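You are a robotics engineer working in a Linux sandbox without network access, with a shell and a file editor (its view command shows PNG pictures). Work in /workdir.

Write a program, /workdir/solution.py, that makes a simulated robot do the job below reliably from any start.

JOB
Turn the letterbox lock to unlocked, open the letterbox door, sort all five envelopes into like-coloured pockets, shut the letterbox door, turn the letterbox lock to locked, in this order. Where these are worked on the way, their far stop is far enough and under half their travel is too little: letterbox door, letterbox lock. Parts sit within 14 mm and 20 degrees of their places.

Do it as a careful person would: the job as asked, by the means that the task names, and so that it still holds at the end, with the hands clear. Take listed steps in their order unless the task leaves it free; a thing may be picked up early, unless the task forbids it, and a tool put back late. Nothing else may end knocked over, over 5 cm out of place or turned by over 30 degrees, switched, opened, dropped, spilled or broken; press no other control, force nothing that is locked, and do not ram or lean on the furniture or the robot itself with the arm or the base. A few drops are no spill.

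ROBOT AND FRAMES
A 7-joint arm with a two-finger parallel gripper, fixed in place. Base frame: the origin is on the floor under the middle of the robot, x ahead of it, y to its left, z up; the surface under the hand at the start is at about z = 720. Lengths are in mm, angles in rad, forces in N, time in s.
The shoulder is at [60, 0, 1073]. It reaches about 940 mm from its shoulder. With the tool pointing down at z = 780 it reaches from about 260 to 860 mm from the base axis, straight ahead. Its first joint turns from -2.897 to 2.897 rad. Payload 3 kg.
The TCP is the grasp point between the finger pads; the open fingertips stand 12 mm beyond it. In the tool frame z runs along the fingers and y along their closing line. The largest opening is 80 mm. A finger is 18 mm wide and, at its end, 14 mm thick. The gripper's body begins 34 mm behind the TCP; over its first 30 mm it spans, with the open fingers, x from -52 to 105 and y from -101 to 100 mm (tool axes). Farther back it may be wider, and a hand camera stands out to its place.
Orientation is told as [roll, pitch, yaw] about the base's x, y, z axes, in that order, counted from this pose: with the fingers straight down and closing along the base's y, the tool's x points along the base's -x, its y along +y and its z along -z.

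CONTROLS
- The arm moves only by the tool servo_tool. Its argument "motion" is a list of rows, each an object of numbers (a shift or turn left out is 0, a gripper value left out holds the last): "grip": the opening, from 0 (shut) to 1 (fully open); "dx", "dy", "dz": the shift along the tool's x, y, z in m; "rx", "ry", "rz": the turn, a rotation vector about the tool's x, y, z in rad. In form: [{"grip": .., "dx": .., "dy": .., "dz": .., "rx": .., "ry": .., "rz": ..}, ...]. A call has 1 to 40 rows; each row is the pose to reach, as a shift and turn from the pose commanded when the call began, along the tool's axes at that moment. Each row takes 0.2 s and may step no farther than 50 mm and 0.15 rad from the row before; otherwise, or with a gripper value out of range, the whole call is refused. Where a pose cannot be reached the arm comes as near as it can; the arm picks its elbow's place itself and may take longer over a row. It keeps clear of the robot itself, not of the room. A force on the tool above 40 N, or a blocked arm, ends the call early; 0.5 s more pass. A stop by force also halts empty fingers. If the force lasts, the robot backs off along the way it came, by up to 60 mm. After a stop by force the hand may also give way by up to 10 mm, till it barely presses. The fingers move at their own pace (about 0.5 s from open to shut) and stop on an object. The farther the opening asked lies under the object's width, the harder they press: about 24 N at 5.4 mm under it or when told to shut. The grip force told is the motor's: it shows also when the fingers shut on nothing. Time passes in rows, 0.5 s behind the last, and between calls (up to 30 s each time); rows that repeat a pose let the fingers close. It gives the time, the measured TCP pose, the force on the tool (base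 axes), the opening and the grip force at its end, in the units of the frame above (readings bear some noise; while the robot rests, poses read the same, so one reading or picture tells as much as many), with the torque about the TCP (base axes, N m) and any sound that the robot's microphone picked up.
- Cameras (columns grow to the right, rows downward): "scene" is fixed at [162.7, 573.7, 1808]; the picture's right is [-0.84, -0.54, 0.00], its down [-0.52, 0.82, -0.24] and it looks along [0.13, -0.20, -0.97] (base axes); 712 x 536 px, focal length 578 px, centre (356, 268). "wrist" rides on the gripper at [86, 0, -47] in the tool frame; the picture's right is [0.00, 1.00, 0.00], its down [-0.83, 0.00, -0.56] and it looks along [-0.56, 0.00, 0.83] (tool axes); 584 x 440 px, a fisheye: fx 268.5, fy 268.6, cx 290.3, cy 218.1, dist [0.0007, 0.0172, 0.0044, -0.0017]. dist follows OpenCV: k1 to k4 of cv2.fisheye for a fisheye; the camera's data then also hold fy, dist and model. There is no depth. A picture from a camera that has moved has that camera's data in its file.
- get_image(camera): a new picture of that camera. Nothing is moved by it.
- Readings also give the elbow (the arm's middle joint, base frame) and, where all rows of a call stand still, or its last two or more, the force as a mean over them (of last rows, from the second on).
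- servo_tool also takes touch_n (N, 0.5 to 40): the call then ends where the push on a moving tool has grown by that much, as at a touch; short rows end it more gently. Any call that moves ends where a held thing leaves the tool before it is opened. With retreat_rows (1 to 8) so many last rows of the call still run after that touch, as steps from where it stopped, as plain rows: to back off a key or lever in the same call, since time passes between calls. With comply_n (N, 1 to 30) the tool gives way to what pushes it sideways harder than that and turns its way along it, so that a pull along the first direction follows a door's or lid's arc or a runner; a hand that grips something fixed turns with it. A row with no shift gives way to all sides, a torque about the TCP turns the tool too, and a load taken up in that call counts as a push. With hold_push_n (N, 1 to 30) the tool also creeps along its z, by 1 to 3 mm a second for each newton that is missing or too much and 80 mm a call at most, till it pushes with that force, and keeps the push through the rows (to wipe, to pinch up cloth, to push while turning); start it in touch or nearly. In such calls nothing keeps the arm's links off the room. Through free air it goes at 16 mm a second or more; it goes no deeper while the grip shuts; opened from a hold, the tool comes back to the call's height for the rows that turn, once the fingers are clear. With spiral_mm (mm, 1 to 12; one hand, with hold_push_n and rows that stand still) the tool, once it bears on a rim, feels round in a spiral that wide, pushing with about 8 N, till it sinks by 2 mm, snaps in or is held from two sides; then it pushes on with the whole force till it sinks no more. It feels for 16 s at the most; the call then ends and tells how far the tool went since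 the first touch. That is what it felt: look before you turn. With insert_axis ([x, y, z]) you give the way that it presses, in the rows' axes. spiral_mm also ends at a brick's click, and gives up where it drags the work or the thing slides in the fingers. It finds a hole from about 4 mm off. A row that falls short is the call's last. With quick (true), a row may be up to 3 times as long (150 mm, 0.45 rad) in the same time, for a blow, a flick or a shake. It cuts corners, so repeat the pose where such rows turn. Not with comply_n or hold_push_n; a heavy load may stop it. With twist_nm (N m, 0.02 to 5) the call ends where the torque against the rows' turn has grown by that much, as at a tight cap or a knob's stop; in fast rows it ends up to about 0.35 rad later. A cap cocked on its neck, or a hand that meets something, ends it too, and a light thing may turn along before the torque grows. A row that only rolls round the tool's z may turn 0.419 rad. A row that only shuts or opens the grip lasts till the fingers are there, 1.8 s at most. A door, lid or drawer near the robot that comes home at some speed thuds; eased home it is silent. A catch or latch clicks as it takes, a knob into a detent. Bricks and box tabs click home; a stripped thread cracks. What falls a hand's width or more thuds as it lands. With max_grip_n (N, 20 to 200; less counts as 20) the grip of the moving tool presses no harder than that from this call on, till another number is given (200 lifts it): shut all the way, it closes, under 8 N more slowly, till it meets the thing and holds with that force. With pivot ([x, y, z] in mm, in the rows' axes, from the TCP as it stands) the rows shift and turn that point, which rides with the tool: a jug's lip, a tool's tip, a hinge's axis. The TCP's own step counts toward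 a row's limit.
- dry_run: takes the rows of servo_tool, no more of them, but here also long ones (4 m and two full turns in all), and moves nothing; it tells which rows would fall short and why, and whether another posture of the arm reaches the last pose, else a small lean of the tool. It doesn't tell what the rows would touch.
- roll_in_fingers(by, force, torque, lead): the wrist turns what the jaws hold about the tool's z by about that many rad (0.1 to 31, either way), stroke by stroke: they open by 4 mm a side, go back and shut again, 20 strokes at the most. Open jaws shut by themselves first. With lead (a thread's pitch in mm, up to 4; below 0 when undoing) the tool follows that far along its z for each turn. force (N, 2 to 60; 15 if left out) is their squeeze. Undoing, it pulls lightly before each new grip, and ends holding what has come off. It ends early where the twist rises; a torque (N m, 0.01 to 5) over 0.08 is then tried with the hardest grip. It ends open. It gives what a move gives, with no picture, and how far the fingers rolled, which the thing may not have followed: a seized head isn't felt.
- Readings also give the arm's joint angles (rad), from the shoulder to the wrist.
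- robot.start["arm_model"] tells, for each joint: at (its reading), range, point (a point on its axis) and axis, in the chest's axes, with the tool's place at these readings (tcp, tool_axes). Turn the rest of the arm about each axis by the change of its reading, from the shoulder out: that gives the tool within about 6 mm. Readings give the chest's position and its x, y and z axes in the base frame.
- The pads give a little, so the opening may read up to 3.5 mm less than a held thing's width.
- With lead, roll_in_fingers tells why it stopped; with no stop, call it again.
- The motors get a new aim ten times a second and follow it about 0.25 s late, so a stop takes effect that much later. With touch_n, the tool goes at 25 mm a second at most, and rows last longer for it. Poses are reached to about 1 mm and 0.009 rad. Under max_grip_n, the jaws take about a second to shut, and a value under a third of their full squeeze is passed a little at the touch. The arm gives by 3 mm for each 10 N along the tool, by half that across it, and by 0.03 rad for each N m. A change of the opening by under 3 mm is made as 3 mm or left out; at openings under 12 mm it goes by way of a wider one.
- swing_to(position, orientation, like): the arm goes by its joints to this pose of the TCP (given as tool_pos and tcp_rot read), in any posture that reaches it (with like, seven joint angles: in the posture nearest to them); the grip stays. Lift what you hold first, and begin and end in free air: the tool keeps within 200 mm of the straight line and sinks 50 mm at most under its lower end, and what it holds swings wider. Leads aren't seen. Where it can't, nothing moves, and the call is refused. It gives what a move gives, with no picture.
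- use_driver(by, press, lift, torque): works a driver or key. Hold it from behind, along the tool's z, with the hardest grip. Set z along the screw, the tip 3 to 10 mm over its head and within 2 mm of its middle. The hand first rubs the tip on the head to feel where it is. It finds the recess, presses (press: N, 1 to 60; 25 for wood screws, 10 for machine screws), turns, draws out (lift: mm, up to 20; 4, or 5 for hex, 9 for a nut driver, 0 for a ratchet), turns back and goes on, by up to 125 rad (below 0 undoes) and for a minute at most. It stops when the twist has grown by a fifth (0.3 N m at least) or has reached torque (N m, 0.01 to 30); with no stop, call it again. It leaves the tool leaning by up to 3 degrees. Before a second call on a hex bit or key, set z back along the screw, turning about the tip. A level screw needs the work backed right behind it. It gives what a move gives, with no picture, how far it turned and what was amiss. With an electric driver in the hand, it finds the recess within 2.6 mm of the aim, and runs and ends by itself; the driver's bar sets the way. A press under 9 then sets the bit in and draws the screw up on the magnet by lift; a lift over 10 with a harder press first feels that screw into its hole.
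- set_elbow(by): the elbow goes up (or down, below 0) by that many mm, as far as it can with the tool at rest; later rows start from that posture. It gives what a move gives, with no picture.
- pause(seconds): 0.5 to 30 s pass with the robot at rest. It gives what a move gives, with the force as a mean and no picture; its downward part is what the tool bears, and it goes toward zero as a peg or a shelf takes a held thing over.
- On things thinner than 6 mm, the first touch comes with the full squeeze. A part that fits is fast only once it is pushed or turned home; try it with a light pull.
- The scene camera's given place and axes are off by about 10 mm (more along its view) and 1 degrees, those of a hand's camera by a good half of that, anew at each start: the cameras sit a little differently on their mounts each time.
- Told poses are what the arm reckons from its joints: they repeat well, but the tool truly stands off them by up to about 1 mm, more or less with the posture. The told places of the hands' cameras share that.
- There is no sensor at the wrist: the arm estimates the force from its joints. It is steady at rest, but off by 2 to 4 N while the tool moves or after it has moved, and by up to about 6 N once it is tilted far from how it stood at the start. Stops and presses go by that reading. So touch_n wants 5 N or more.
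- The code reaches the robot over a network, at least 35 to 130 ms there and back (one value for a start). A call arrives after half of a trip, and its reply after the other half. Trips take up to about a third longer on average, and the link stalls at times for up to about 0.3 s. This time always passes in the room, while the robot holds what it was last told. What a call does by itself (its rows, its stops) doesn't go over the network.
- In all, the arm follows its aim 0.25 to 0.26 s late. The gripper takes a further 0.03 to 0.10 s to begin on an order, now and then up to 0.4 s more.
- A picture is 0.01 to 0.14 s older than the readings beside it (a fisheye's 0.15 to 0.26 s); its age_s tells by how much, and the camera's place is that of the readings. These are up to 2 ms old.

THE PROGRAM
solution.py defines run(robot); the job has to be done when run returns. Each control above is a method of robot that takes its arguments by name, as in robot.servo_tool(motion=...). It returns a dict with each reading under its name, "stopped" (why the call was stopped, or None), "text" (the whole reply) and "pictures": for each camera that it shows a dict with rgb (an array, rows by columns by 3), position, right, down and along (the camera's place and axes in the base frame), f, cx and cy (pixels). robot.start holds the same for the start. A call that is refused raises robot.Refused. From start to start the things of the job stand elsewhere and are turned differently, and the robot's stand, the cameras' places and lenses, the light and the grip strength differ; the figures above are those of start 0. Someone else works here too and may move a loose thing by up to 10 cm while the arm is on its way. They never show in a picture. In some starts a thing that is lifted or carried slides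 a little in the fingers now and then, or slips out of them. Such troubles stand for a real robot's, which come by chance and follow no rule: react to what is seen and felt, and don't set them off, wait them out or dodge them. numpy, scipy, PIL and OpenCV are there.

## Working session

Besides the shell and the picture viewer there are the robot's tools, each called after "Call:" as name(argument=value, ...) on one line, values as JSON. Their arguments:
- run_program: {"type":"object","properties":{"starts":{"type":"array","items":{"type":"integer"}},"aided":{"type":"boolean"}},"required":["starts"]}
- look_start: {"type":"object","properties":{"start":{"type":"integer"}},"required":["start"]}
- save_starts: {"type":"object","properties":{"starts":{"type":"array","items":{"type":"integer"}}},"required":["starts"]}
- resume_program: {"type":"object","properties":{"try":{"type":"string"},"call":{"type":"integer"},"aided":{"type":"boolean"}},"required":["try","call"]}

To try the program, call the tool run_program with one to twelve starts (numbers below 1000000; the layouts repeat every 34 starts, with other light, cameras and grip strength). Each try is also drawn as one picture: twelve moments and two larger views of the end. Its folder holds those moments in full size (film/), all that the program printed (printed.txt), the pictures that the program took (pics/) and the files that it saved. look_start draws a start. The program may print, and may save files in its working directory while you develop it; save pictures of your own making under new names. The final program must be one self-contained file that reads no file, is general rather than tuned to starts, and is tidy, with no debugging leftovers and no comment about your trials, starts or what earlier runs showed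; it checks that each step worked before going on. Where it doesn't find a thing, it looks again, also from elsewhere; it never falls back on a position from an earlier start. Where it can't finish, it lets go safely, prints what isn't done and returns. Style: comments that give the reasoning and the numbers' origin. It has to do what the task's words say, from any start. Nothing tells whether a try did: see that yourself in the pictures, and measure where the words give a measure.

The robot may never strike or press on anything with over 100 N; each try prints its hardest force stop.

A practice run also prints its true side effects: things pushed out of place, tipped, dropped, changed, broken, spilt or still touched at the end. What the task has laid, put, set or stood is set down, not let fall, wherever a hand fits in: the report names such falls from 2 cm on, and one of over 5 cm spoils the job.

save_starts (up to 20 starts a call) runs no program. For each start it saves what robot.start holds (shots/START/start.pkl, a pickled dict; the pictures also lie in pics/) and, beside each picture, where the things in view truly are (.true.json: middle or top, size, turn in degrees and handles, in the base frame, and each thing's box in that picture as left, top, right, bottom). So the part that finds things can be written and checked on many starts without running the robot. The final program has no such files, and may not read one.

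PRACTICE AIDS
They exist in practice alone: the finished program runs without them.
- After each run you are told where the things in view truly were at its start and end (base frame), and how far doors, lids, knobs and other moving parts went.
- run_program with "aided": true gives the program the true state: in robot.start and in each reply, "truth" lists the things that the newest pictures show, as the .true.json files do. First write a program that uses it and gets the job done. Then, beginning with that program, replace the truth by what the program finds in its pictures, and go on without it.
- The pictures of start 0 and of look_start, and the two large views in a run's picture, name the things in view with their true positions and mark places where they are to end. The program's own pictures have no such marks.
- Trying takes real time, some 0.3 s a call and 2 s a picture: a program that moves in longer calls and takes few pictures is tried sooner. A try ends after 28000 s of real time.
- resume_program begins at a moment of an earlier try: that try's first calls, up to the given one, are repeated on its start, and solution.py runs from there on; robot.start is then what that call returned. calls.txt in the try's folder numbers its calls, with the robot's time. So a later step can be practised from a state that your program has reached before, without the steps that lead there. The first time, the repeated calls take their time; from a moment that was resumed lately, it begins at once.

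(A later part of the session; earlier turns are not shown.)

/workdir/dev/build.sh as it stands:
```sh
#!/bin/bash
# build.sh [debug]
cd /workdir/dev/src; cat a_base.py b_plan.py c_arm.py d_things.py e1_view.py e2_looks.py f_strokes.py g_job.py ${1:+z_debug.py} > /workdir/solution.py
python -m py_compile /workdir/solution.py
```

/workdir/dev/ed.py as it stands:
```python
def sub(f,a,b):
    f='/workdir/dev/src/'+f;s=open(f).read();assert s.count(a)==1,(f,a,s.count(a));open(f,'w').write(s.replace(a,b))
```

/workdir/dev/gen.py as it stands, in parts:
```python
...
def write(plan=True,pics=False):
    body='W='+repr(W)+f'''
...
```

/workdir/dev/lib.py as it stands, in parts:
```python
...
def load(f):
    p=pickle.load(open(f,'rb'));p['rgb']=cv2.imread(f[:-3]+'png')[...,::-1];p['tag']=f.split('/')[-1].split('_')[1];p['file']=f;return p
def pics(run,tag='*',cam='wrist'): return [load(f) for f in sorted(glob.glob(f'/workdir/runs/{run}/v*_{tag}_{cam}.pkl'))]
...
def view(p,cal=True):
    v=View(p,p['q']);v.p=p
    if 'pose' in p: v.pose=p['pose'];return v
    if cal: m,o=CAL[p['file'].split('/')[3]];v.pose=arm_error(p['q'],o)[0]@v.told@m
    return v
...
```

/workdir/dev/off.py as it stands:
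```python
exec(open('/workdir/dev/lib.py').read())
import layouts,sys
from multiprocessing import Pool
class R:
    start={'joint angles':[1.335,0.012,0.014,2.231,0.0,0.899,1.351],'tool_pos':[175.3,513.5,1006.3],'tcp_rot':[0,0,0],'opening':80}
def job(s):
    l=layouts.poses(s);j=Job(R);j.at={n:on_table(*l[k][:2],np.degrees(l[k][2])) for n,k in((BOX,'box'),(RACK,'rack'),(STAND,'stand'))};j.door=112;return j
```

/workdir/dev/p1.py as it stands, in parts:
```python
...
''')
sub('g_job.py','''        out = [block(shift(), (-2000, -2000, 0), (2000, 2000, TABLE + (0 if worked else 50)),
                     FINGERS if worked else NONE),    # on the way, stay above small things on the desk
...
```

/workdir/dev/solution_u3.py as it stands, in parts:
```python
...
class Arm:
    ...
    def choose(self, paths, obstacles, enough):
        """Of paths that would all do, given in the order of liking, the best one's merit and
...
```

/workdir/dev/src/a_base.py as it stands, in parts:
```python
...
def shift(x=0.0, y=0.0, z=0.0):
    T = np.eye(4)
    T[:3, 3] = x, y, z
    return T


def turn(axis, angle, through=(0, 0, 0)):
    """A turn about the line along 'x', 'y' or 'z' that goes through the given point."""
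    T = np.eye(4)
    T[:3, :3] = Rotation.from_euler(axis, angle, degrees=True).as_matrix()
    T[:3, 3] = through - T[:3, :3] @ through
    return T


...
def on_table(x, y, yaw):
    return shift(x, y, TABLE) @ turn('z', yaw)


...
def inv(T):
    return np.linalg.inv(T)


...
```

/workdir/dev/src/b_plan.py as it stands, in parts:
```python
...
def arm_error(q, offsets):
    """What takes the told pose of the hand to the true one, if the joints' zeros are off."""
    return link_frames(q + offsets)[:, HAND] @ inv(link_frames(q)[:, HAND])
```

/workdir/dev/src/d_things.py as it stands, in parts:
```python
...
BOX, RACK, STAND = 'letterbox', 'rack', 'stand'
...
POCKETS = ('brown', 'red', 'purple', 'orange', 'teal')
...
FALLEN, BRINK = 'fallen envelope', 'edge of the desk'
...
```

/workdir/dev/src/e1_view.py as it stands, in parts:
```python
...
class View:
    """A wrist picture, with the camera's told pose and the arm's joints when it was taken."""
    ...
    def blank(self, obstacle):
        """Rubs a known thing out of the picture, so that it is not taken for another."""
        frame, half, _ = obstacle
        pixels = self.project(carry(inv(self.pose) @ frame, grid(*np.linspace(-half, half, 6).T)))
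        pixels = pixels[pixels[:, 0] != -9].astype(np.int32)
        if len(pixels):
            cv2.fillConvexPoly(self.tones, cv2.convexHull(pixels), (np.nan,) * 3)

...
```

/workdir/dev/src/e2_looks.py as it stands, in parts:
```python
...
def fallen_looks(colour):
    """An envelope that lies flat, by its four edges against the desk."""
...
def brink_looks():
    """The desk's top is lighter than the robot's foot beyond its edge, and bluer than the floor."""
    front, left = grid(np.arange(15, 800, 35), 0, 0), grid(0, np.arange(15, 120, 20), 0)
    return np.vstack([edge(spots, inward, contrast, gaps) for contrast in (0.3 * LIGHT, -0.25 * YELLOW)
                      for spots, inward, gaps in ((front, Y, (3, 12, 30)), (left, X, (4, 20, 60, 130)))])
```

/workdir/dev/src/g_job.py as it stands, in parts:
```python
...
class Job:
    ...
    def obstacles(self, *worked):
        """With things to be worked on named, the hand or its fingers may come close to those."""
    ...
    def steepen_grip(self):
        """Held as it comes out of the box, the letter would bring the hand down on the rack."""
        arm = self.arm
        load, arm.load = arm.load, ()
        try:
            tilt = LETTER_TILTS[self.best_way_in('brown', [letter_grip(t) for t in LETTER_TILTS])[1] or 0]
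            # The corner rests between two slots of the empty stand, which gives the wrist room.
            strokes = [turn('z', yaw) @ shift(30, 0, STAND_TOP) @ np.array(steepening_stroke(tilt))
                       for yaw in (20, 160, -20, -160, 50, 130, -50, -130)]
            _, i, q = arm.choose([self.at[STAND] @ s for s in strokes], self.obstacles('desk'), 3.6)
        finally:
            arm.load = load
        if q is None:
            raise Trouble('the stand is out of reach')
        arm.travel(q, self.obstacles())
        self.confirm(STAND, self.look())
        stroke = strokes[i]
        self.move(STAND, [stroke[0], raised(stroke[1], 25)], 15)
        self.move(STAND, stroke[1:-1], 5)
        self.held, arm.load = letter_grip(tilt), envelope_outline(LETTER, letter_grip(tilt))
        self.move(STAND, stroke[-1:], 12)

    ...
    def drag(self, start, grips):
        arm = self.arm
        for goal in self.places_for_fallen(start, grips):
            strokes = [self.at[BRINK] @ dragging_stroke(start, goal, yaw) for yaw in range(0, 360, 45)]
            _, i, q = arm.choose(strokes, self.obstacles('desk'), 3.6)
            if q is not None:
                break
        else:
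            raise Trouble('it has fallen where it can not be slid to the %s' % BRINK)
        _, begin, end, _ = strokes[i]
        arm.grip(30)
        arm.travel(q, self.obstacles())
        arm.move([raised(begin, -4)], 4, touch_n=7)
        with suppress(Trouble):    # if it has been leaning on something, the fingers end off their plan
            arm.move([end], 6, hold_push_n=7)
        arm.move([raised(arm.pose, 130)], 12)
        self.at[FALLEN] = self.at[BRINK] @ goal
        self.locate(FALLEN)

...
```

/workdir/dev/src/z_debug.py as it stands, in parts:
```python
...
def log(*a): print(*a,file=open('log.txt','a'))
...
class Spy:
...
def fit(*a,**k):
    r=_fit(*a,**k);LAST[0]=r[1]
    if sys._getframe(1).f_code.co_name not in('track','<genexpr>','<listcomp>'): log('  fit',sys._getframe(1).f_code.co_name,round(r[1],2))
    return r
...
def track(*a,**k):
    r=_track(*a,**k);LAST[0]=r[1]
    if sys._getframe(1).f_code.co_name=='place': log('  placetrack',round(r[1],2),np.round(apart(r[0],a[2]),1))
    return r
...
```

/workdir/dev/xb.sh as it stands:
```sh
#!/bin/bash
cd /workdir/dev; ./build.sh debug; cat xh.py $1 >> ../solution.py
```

```bash
cd /workdir/dev; PYTHONPATH=. python - <<'E'
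from ed import sub
sub('g_job.py',"_, i, q = arm.choose(strokes, self.obstacles('desk'), 3.6)\n            if q is not None:\n                break","_, i, q = arm.choose(strokes, self.obstacles(STAND), 3.6)    # it may lie on the stand\n            if q is not None:\n                break")
E
sed -i "s/obstacles('desk')/obstacles(STAND)/" r4.py;  OMP_NUM_THREADS=1 python r4.py; for s in 45 51 59; do grep -n 'look v' ../runs/059_start$s/log.txt | grep -m1 findfallen | cut -c1-60; grep get_image ../runs/059_start$s/calls.txt | wc -l; done
```

```text
45 brown brink 0.67 d[-500.7  282.6] -45.2[(3, 8)]
   at [597.7 193.3] 19 n0 merit 2.6
   at [330.  22.] -90 LIFT 32s
51 brown brink 0.79 d[-499.   328.9] -44.6[(3, 5)]
   at [744.4 191. ] 97 n0 merit 3.2
   at [810.  22.] -30 LIFT 4s
59 brown brink 0.81 d[-404.3  328.3] -45.1[(3, 7)]
   at [537.  199.3] 8 n0 merit 2.5
   at [490.  22.] -90 LIFT 7s
49 brown brink 0.70 d[-404.2  279.5] -45.7[(3, 8)]
   at [687.2 107.2] 3 n0 merit 3.3
   at [730.  22.] 30 LIFT 3s
139:look v40_findfallen-bareviews-deskviews t549 op12.0 box[
56
142:look v41_findfallen-bareviews-deskviews t538 op12.0 box[
59
139:look v40_findfallen-bareviews-deskviews t542 op12.0 box[
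58
```

```bash
cd /workdir/dev; for a in "45 42" "51 43" "59 42"; do set -- $a; grep get_image ../runs/059_start$1/calls.txt | sed -n "$2p"; done
cat > mkres2.py <<'E'
"""mkres2.py 'code' RUN:N ... : like mkres, for several runs, told apart by the joints at the resume"""
exec(open('lib.py').read())
import re
S=[]
for a in sys.argv[2:]:
    r,n=a.split(':');p=load(glob.glob(f'/workdir/runs/{r}/v{int(n):02d}_*.pkl')[0]);v=View(p,p['q'])
    L=open(f'/workdir/runs/{r}/log.txt').read();offs=np.radians(np.array(re.findall(r'offs\[(.*?)\]',L)[-1].split(),float)/10)
    mount=inv(arm_error(p['q'],offs)[0]@v.told)@p['pose']
    S.append(dict(f=float(p['f']),mount=mount.tolist(),offs=offs.tolist(),at={k:v.tolist() for k,v in p['at'].items() if k in(BOX,RACK,STAND)},door=float(p['door']),untaken=p['untaken'],side=p['side']))
open('xa.py','w').write(f'''
def run(robot):
    f=robot.get_image(camera='wrist')['pictures']['wrist']['f'];s=min({S},key=lambda s:abs(s['f']-f))
    j=Job(Spy(robot));j.mount=np.array(s['mount']);j.arm.offsets=np.array(s['offs']);j.at={{k:np.array(v) for k,v in s['at'].items()}}
    j.door=s['door'];j.key=90;j.untaken=s['untaken'];j.in_rack=[c for c in POCKETS if c not in j.untaken];j.side=s['side']
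'''+''.join('    '+l+'\n' for l in sys.argv[1].split('\n')))
E
python mkres2.py "j.in_rack.remove('brown');print(j.attempt(j.sort,'brown'))" 059_start45:40 059_start51:41 059_start59:40; ./xb.sh xa.py
```

```text
322 548.9 s get_image
328 537.9 s get_image
330 542.2 s get_image
```

Call:
resume_program(try="059_start45", call=322, aided=true)

```text
start 45: the program ran to its end; ended at 759 s after 86 calls; force stops 0; side effects: none; picture: runs/060_start45/film.png
truly, at the start (base frame, mm): letterbox door middle [342.0, 545.0, 858.0], turned to 0.0 degrees (shut 0.0, open 112.0); sorting rack middle [598.0, 373.0, 776.0], turned -122.0 degrees; brown envelope middle [367.0, 591.0, 832.0], turned -110.0 degrees; red envelope middle [482.0, 171.0, 781.0], turned -56.0 degrees; purple envelope middle [429.0, 135.0, 781.0], turned -56.0 degrees; orange envelope middle [509.0, 189.0, 781.0], turned -56.0 degrees; teal envelope middle [456.0, 153.0, 781.0], turned -56.0 degrees; black key middle [394.0, 516.0, 863.0], turned 70.0 degrees; letterbox middle [357.0, 586.0, 866.0], turned -20.0 degrees
truly, at the end (base frame, mm): letterbox lock middle [171.0, 459.0, 855.0], turned to 88.0 degrees (shut 0.0, open 90.0); letterbox door middle [205.0, 508.0, 858.0], turned to 111.4 degrees (shut 0.0, open 112.0); sorting rack middle [598.0, 373.0, 776.0], turned -122.0 degrees; brown envelope middle [546.0, 402.0, 791.0], turned 58.0 degrees; red envelope middle [575.0, 385.0, 797.0], turned -122.0 degrees; purple envelope middle [602.0, 368.0, 806.0], turned -122.0 degrees; orange envelope middle [630.0, 353.0, 816.0], turned -122.0 degrees; teal envelope middle [657.0, 336.0, 826.0], turned -122.0 degrees; rubber stamp middle [672.0, 156.0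, 759.0], turned -57.0 degrees; letter stand middle [465.0, 160.0, 738.0], turned -56.0 degrees; letterbox middle [358.0, 586.0, 866.0], turned -20.0 degrees; ink pad middle [806.0, 134.0, 728.0], turned -41.0 degrees
truly, parts that move: letterbox door turns from 0 (shut) to 112 (open) degrees: 0 at the start, 0 to 112 on the way, 111.4 at the end; letterbox lock turns from 0 (shut) to 90 (open) degrees: 88 at the start, 88 to 88 on the way, 88 at the end
None
```

Call:
resume_program(try="059_start51", call=328, aided=true)

```text
start 51: the program ran to its end; ended at 770 s after 176 calls; force stops 0; side effects: none; picture: runs/061_start51/film.png
truly, at the start (base frame, mm): letterbox door middle [358.0, 677.0, 858.0], turned to 0.0 degrees (shut 0.0, open 112.0); sorting rack middle [622.0, 440.0, 776.0], turned -62.0 degrees; red envelope middle [470.0, 266.0, 781.0], turned -13.0 degrees; purple envelope middle [455.0, 203.0, 781.0], turned -13.0 degrees; orange envelope middle [477.0, 297.0, 781.0], turned -13.0 degrees; teal envelope middle [462.0, 235.0, 781.0], turned -13.0 degrees; black key middle [375.0, 620.0, 863.0], turned 25.0 degrees; letterbox middle [398.0, 696.0, 866.0], turned -65.0 degrees; letter stand middle [465.0, 247.0, 738.0], turned -13.0 degrees
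truly, at the end (base frame, mm): letterbox lock middle [177.0, 742.0, 855.0], turned to 87.7 degrees (shut 0.0, open 90.0); letterbox door middle [236.0, 752.0, 858.0], turned to 111.6 degrees (shut 0.0, open 112.0); sorting rack middle [622.0, 440.0, 776.0], turned -62.0 degrees; brown envelope middle [556.0, 205.0, 756.0], turned -128.0 degrees; red envelope middle [598.0, 427.0, 797.0], turned -62.0 degrees; purple envelope middle [626.0, 444.0, 807.0], turned -62.0 degrees; orange envelope middle [654.0, 459.0, 817.0], turned -62.0 degrees; teal envelope middle [682.0, 475.0, 827.0], turned -62.0 degrees
truly, parts that move: letterbox door turns from 0 (shut) to 112 (open) degrees: 0 at the start, 0 to 112 on the way, 111.6 at the end; letterbox lock turns from 0 (shut) to 90 (open) degrees: 87.7 at the start, 87.7 to 87.7 on the way, 87.7 at the end
it was lost on the way
```

Call:
resume_program(try="059_start59", call=330, aided=true)

```text
start 59: the program ran to its end; ended at 935 s after 291 calls; force stops 0; side effects: none; picture: runs/062_start59/film.png
truly, at the start (base frame, mm): letterbox lock middle [527.0, 535.0, 863.0], turned to 0.0 degrees (shut 0.0, open 90.0); letterbox door middle [466.0, 564.0, 858.0], turned to 0.0 degrees (shut 0.0, open 112.0); sorting rack middle [679.0, 372.0, 776.0], turned -166.0 degrees; red envelope middle [536.0, 158.0, 781.0], turned -56.0 degrees; purple envelope middle [483.0, 123.0, 781.0], turned -56.0 degrees; orange envelope middle [562.0, 176.0, 781.0], turned -56.0 degrees; teal envelope middle [509.0, 141.0, 781.0], turned -56.0 degrees; letter stand middle [520.0, 148.0, 738.0], turned -56.0 degrees; rubber stamp middle [778.0, 121.0, 759.0], turned -57.0 degrees
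truly, at the end (base frame, mm): letterbox lock middle [279.0, 516.0, 855.0], turned to 89.2 degrees (shut 0.0, open 90.0); letterbox door middle [323.0, 557.0, 858.0], turned to 111.9 degrees (shut 0.0, open 112.0); sorting rack middle [679.0, 372.0, 776.0], turned -166.0 degrees; brown envelope middle [483.0, 258.0, 756.0], turned -38.0 degrees; red envelope middle [669.0, 388.0, 796.0], turned -166.0 degrees; purple envelope middle [678.0, 357.0, 806.0], turned -166.0 degrees; orange envelope middle [691.0, 327.0, 816.0], turned -166.0 degrees; teal envelope middle [698.0, 296.0, 826.0], turned -166.0 degrees
truly, parts that move: letterbox lock turns from 0 (shut) to 90 (open) degrees: 0 at the start, 0 to 89.2 on the way, 89.2 at the end; letterbox door turns from 0 (shut) to 112 (open) degrees: 0 at the start, 0 to 112 on the way, 111.9 at the end
it was lost on the way
```

```bash
cd /workdir/dev; for d in ../runs/061_start51 ../runs/062_start59; do grep -E 'fit find_fallen|TROUBLE|measure' $d/log.txt | awk '{ if ($1=="fit") printf "%s ", $3; else printf "[%s] ", $NF }' | cut -c1-260; echo; done
cat > r6.py <<'E'
exec(open('off.py').read())
def one(r):
    o=r;seen=set()
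    for p in pics(r):
        if 'viewsof' not in p['tag'] or not('fallen' in p['tag'] or 'drag' in p['tag']): continue
        key=tuple((p['hand'][:3,3]/15).round())
        if key in seen or len(seen)>3: continue
        seen.add(key);c='teal' if 'brown' in p['untaken'] else 'brown';t=p['truth'][c+' envelope'];v=view(p)
        T,q=track([v],fallen_looks(c),p['at'][FALLEN]);U,q2=fit([v],fallen_looks(c)[1],T@shift(z=18),(30,30,20,20,20,6),30000)
        o+=f" |{c[0]} z{t['centre'][2]-720:.0f} {q:.2f}/{np.linalg.norm(T[:2,3]-t['centre'][:2]):.0f} {q2:.2f}/{np.linalg.norm(U[:2,3]-t['centre'][:2]):.0f}"
    return o
for o in Pool(2).map(one,[d.split('/')[-1] for d in sorted(glob.glob('/workdir/runs/05[789]*')+glob.glob('/workdir/runs/06[012]*')) if '058_start47' not in d]): print(o)
E
OMP_NUM_THREADS=1 python r6.py
```

```text
0.48 0.51 0.49 0.52 0.5 0.6 [0.38] [0.44] [0.46] 0.54 0.49 [0.49] 0.55 0.51 0.5 0.51 0.49 0.56 0.54 0.49 [0.49] 0.57 0.52 0.5 0.52 0.49 0.58 [0.35] [0.42] [0.44] 0.54 0.49 [0.49] 0.57 0.5 0.5 0.53 0.5 0.57 0.53 0.48 [0.48] 

0.48 0.48 0.49 0.48 0.45 0.58 [0.4] [0.43] [0.39] 0.57 0.48 [0.48] 0.64 [0.29] [0.2] [0.24] 0.49 0.52 0.49 0.47 0.59 [0.39] [0.44] [0.4] 0.58 0.48 [0.48] 0.63 [0.27] [0.2] [0.2] 0.5 0.5 0.49 0.47 0.61 [0.39] [0.45] [0.41] 0.56 0.47 [0.47] 0.66 [0.29] [0.22] [0

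057_start54 |b z18 0.58/5 0.79/4 |b z18 0.64/5 0.81/5 |b z18 0.63/5 0.80/6
057_start56 |b z23 0.61/4 0.76/2 |b z23 0.55/4 0.75/2
057_start57 |b z65 0.34/65 0.47/59 |b z65 0.35/126 0.40/131 |b z65 0.36/61 0.37/58 |b z65 0.37/62 0.45/50
057_start60
057_start62 |b z0 0.86/4 0.89/2 |b z0 0.86/4 0.89/1
057_start66 |t z19 0.76/3 0.92/2 |t z10 0.84/5 0.92/1 |b z0 0.93/1 0.93/0
058_start41 |b z0 0.90/3 0.91/4
058_start54 |t z1 0.92/2 0.92/2 |t z1 0.93/2 0.93/3 |t z1 0.64/1 0.64/1 |t z1 0.92/2 0.93/2
058_start56 |t z55 0.47/25 0.59/30 |t z55 0.53/5 0.55/5 |b z0 0.92/2 0.92/2 |b z0 0.90/4 0.91/3
058_start60 |b z-720 0.17/903 0.19/914 |b z-720 0.18/891 0.21/893 |b z-720 0.15/928 0.20/954 |b z-720 0.27/1454 0.34/1463
058_start62 |b z42 0.39/20 0.70/2 |b z42 0.39/5 0.73/1 |b z42 0.35/728 0.52/730 |b z42 0.47/776 0.58/775
059_start41
059_start43 |b z0 0.90/1 0.92/1 |b z0 0.88/2 0.89/2
059_start45 |b z36 0.57/3 0.69/2 |b z36 0.54/4 0.73/6
059_start49 |b z26 0.58/1 0.64/4 |b z0 0.91/3 0.91/3
059_start51 |b z36 0.44/7 0.80/0 |b z36 0.47/18 0.70/6 |b z36 0.45/4 0.81/1
059_start53 |b z0 0.89/2 0.90/2 |b z0 0.87/2 0.87/2
059_start59 |b z36 0.49/26 0.72/1
059_start63 |b z0 0.93/2 0.93/2 |b z0 0.88/1 0.88/1
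060_start45 |b z36 0.55/3 0.72/5 |b z0 0.92/2 0.93/1
061_start51 |b z36 0.38/887 0.51/881 |b z36 0.44/934 0.52/936 |b z36 0.46/871 0.56/866 |b z36 0.35/887 0.49/888
062_start59 |b z36 0.40/714 0.54/715 |b z36 0.43/763 0.58/767 |b z36 0.39/710 0.53/711 |b z36 0.29/668 0.38/638
```

```bash
cd /workdir/dev; cat > r7.py <<'E'
exec(open('off.py').read())
def jb(p):
    j=Job(R);j.at=dict(p['at']);j.door=p['door'];j.untaken=[];j.side=p['side'];j.in_rack=list(POCKETS[1:4]);return j
def one(r):
    P=[p for p in pics(r) if 'deskviews' in p['tag'] and 'findfallen' in p['tag']];o=r[4:];B=None;seen=set();last=None
    for p in P:
        c='teal' if 'brown' in p['untaken'] else 'brown';key=(c,*(p['hand'][:3,3]/15).round(),*p['hand'][:3,0].round(1))
        if key in seen: continue
        seen.add(key);t=p['truth'][c+' envelope'];v=view(p)
        for th in jb(p).obstacles()[1:]: v.blank(th)
        if B is None:
            B,q=fit([v],brink_looks(),turn('z',-60)@on_table(-450,380,0),(300,300,0,0,0,45),100000,(450,-380,0));o+=f' B{q:.2f} {-inv(B)[:2,3].round()}'
        if c!=last: o+=f"\n    {c} z{t['centre'][2]-720:.0f}:";last=c
        T,q=fit([v],fallen_looks(c)[0],B@shift(600,320),(580,320,0,0,0,90),100000);o+=f" {q:.2f}/{np.linalg.norm(T[:2,3]-t['centre'][:2]):.0f}"
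    return o
for o in Pool(2).map(one,[d.split('/')[-1] for d in sorted(glob.glob('/workdir/runs/05[89]*')+glob.glob('/workdir/runs/06[12]*')) if '058_start47' not in d]): print(o)
E
OMP_NUM_THREADS=1 python r7.py
```

```text
start41 B0.68 [-453.  283.]
    brown z0: 0.96/6
start54 B0.68 [-552.  333.]
    teal z1: 0.41/246 0.76/12
    brown z0: 0.95/7
start56 B0.86 [-499.  377.]
    teal z55: 0.46/40 0.47/60 0.58/51
    brown z0: 0.97/8
start60 B0.86 [-498.  428.]
    teal z91: 0.35/145 0.33/555 0.44/313 0.45/312 0.45/315 0.32/572 0.43/310 0.44/314
    brown z-720: 0.28/973 0.28/529 0.49/1474 0.53/1466 0.55/1464 0.37/1370 0.52/1444 0.54/1466
start62 B0.36 [-388.  347.]
    brown z42: 0.41/49 0.65/5 0.60/24 0.59/23 0.60/19 0.60/15
    teal z30: 0.53/9 0.56/4 0.51/18 0.54/13 0.53/9 0.35/39 0.49/6 0.53/13
    brown z42: 0.51/470 0.46/449
start41 B0.78 [-455.  279.]
    brown z5: 0.39/325 0.28/459 0.57/318 0.52/397 0.50/328 0.28/628 0.51/511 0.53/320
start43 B0.72 [-506.  381.]
    brown z0: 0.95/2
start45 B0.63 [-496.  280.]
    brown z36: 0.60/10
start49 B0.71 [-396.  281.]
    brown z26: 0.72/17
start51 B0.80 [-500.  330.]
    brown z36: 0.64/14
start53 B0.79 [-176.  431.]
    brown z0: 0.36/96
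start59 B0.81 [-406.  328.]
    brown z36: 0.66/8
start63 B0.80 [-551.  379.]
    brown z0: 0.96/2
start51 B0.59 [-485.  337.]
    brown z36: 0.44/122 0.51/316 0.50/400 0.52/259 0.50/350 0.56/320 0.54/248 0.49/282
start59 B0.62 [-395.  334.]
    brown z36: 0.48/17 0.48/23 0.45/147 0.49/441 0.46/547 0.46/444 0.57/439 0.48/145
```

```bash
cd /workdir; ls; ls dev dev/src; wc -l dev/src/*.py; cat dev/build.sh
```

```text
__pycache__
dev
pics
runs
shots
solution.py
start0
dev:
build.sh
cal.pkl
cal.py
cal32.npy
d1.py
d2.pkl
d2.py
d3.py
d4.py
d5.npy
d5.py
d6.py
d7.py
dev_hand_room.txt
e1.py
e2.py
e3.py
e4.py
e5.py
e6.py
e7.py
ed.py
f1.py
f2.py
f3.py
fail28.pkl
fail7.pkl
fail8.pkl
g1.py
g2.py
g3.py
g4.py
g5.py
g6.py
g7.py
g8.py
gen.py
geo.py
geo2.py
geolib.py
k1.py
k2.py
keys.pkl
kin.py
layouts.py
lib.py
m1.png
m2.png
mkres.py
mkres2.py
mock.py
mont.py
o1.txt
o2.txt
off.py
p1.py
p2.py
p3.py
p4.py
p5.py
p6.py
p7.py
r1.py
r2.py
r3.py
r4.py
r5.py
r6.py
r7.py
rep.py
s1.py
s10.py
s11.py
s12.py
s13.py
s14.py
s15.py
s16.py
s17.py
s18.py
s19.py
s2.py
s3.py
s4.py
s5.py
s6.py
s7.py
s8.pkl
s8.py
s9.py
solution_u1.py
solution_u2.py
solution_u3.py
src
src_old10
src_old11
src_old12
src_old13
src_old7
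src_old9
t1.py
t10.py
t2.py
t3.py
t4.py
t5.py
t6.py
t7.py
t8.py
t9.py
tab.py
u1.py
u2.py
u3.py
v1.py
v2.py
v3.py
v4.py
v5.py
v6.py
vis.py
w1.py
w10.py
w11.py
w12.py
w2.py
w3.py
w4.py
w5.py
w6.py
w7.py
w8.py
w9.py
x1.py
x2.py
x3.py
xa.py
xb.sh
xh.py
xinj.py
xlib.py
xplan.py
y1.py
y2.py
y3.py
y4.py
y5.py
y6.py
y7.py
y8.py
z1.py
z2.py
z3.py
z4.py
z5.py
z6.py
z7.py
z8.pkl
z8.py
z9.py

dev/src:
a_base.py
b_plan.py
c_arm.py
d_things.py
e1_view.py
e2_looks.py
f_strokes.py
g_job.py
z_debug.py
  100 dev/src/a_base.py
  214 dev/src/b_plan.py
  111 dev/src/c_arm.py
   70 dev/src/d_things.py
  160 dev/src/e1_view.py
  162 dev/src/e2_looks.py
  166 dev/src/f_strokes.py
  686 dev/src/g_job.py
   87 dev/src/z_debug.py
 1756 total
#!/bin/bash
# build.sh [debug]
cd /workdir/dev/src; cat a_base.py b_plan.py c_arm.py d_things.py e1_view.py e2_looks.py f_strokes.py g_job.py ${1:+z_debug.py} > /workdir/solution.py
python -m py_compile /workdir/solution.py
```

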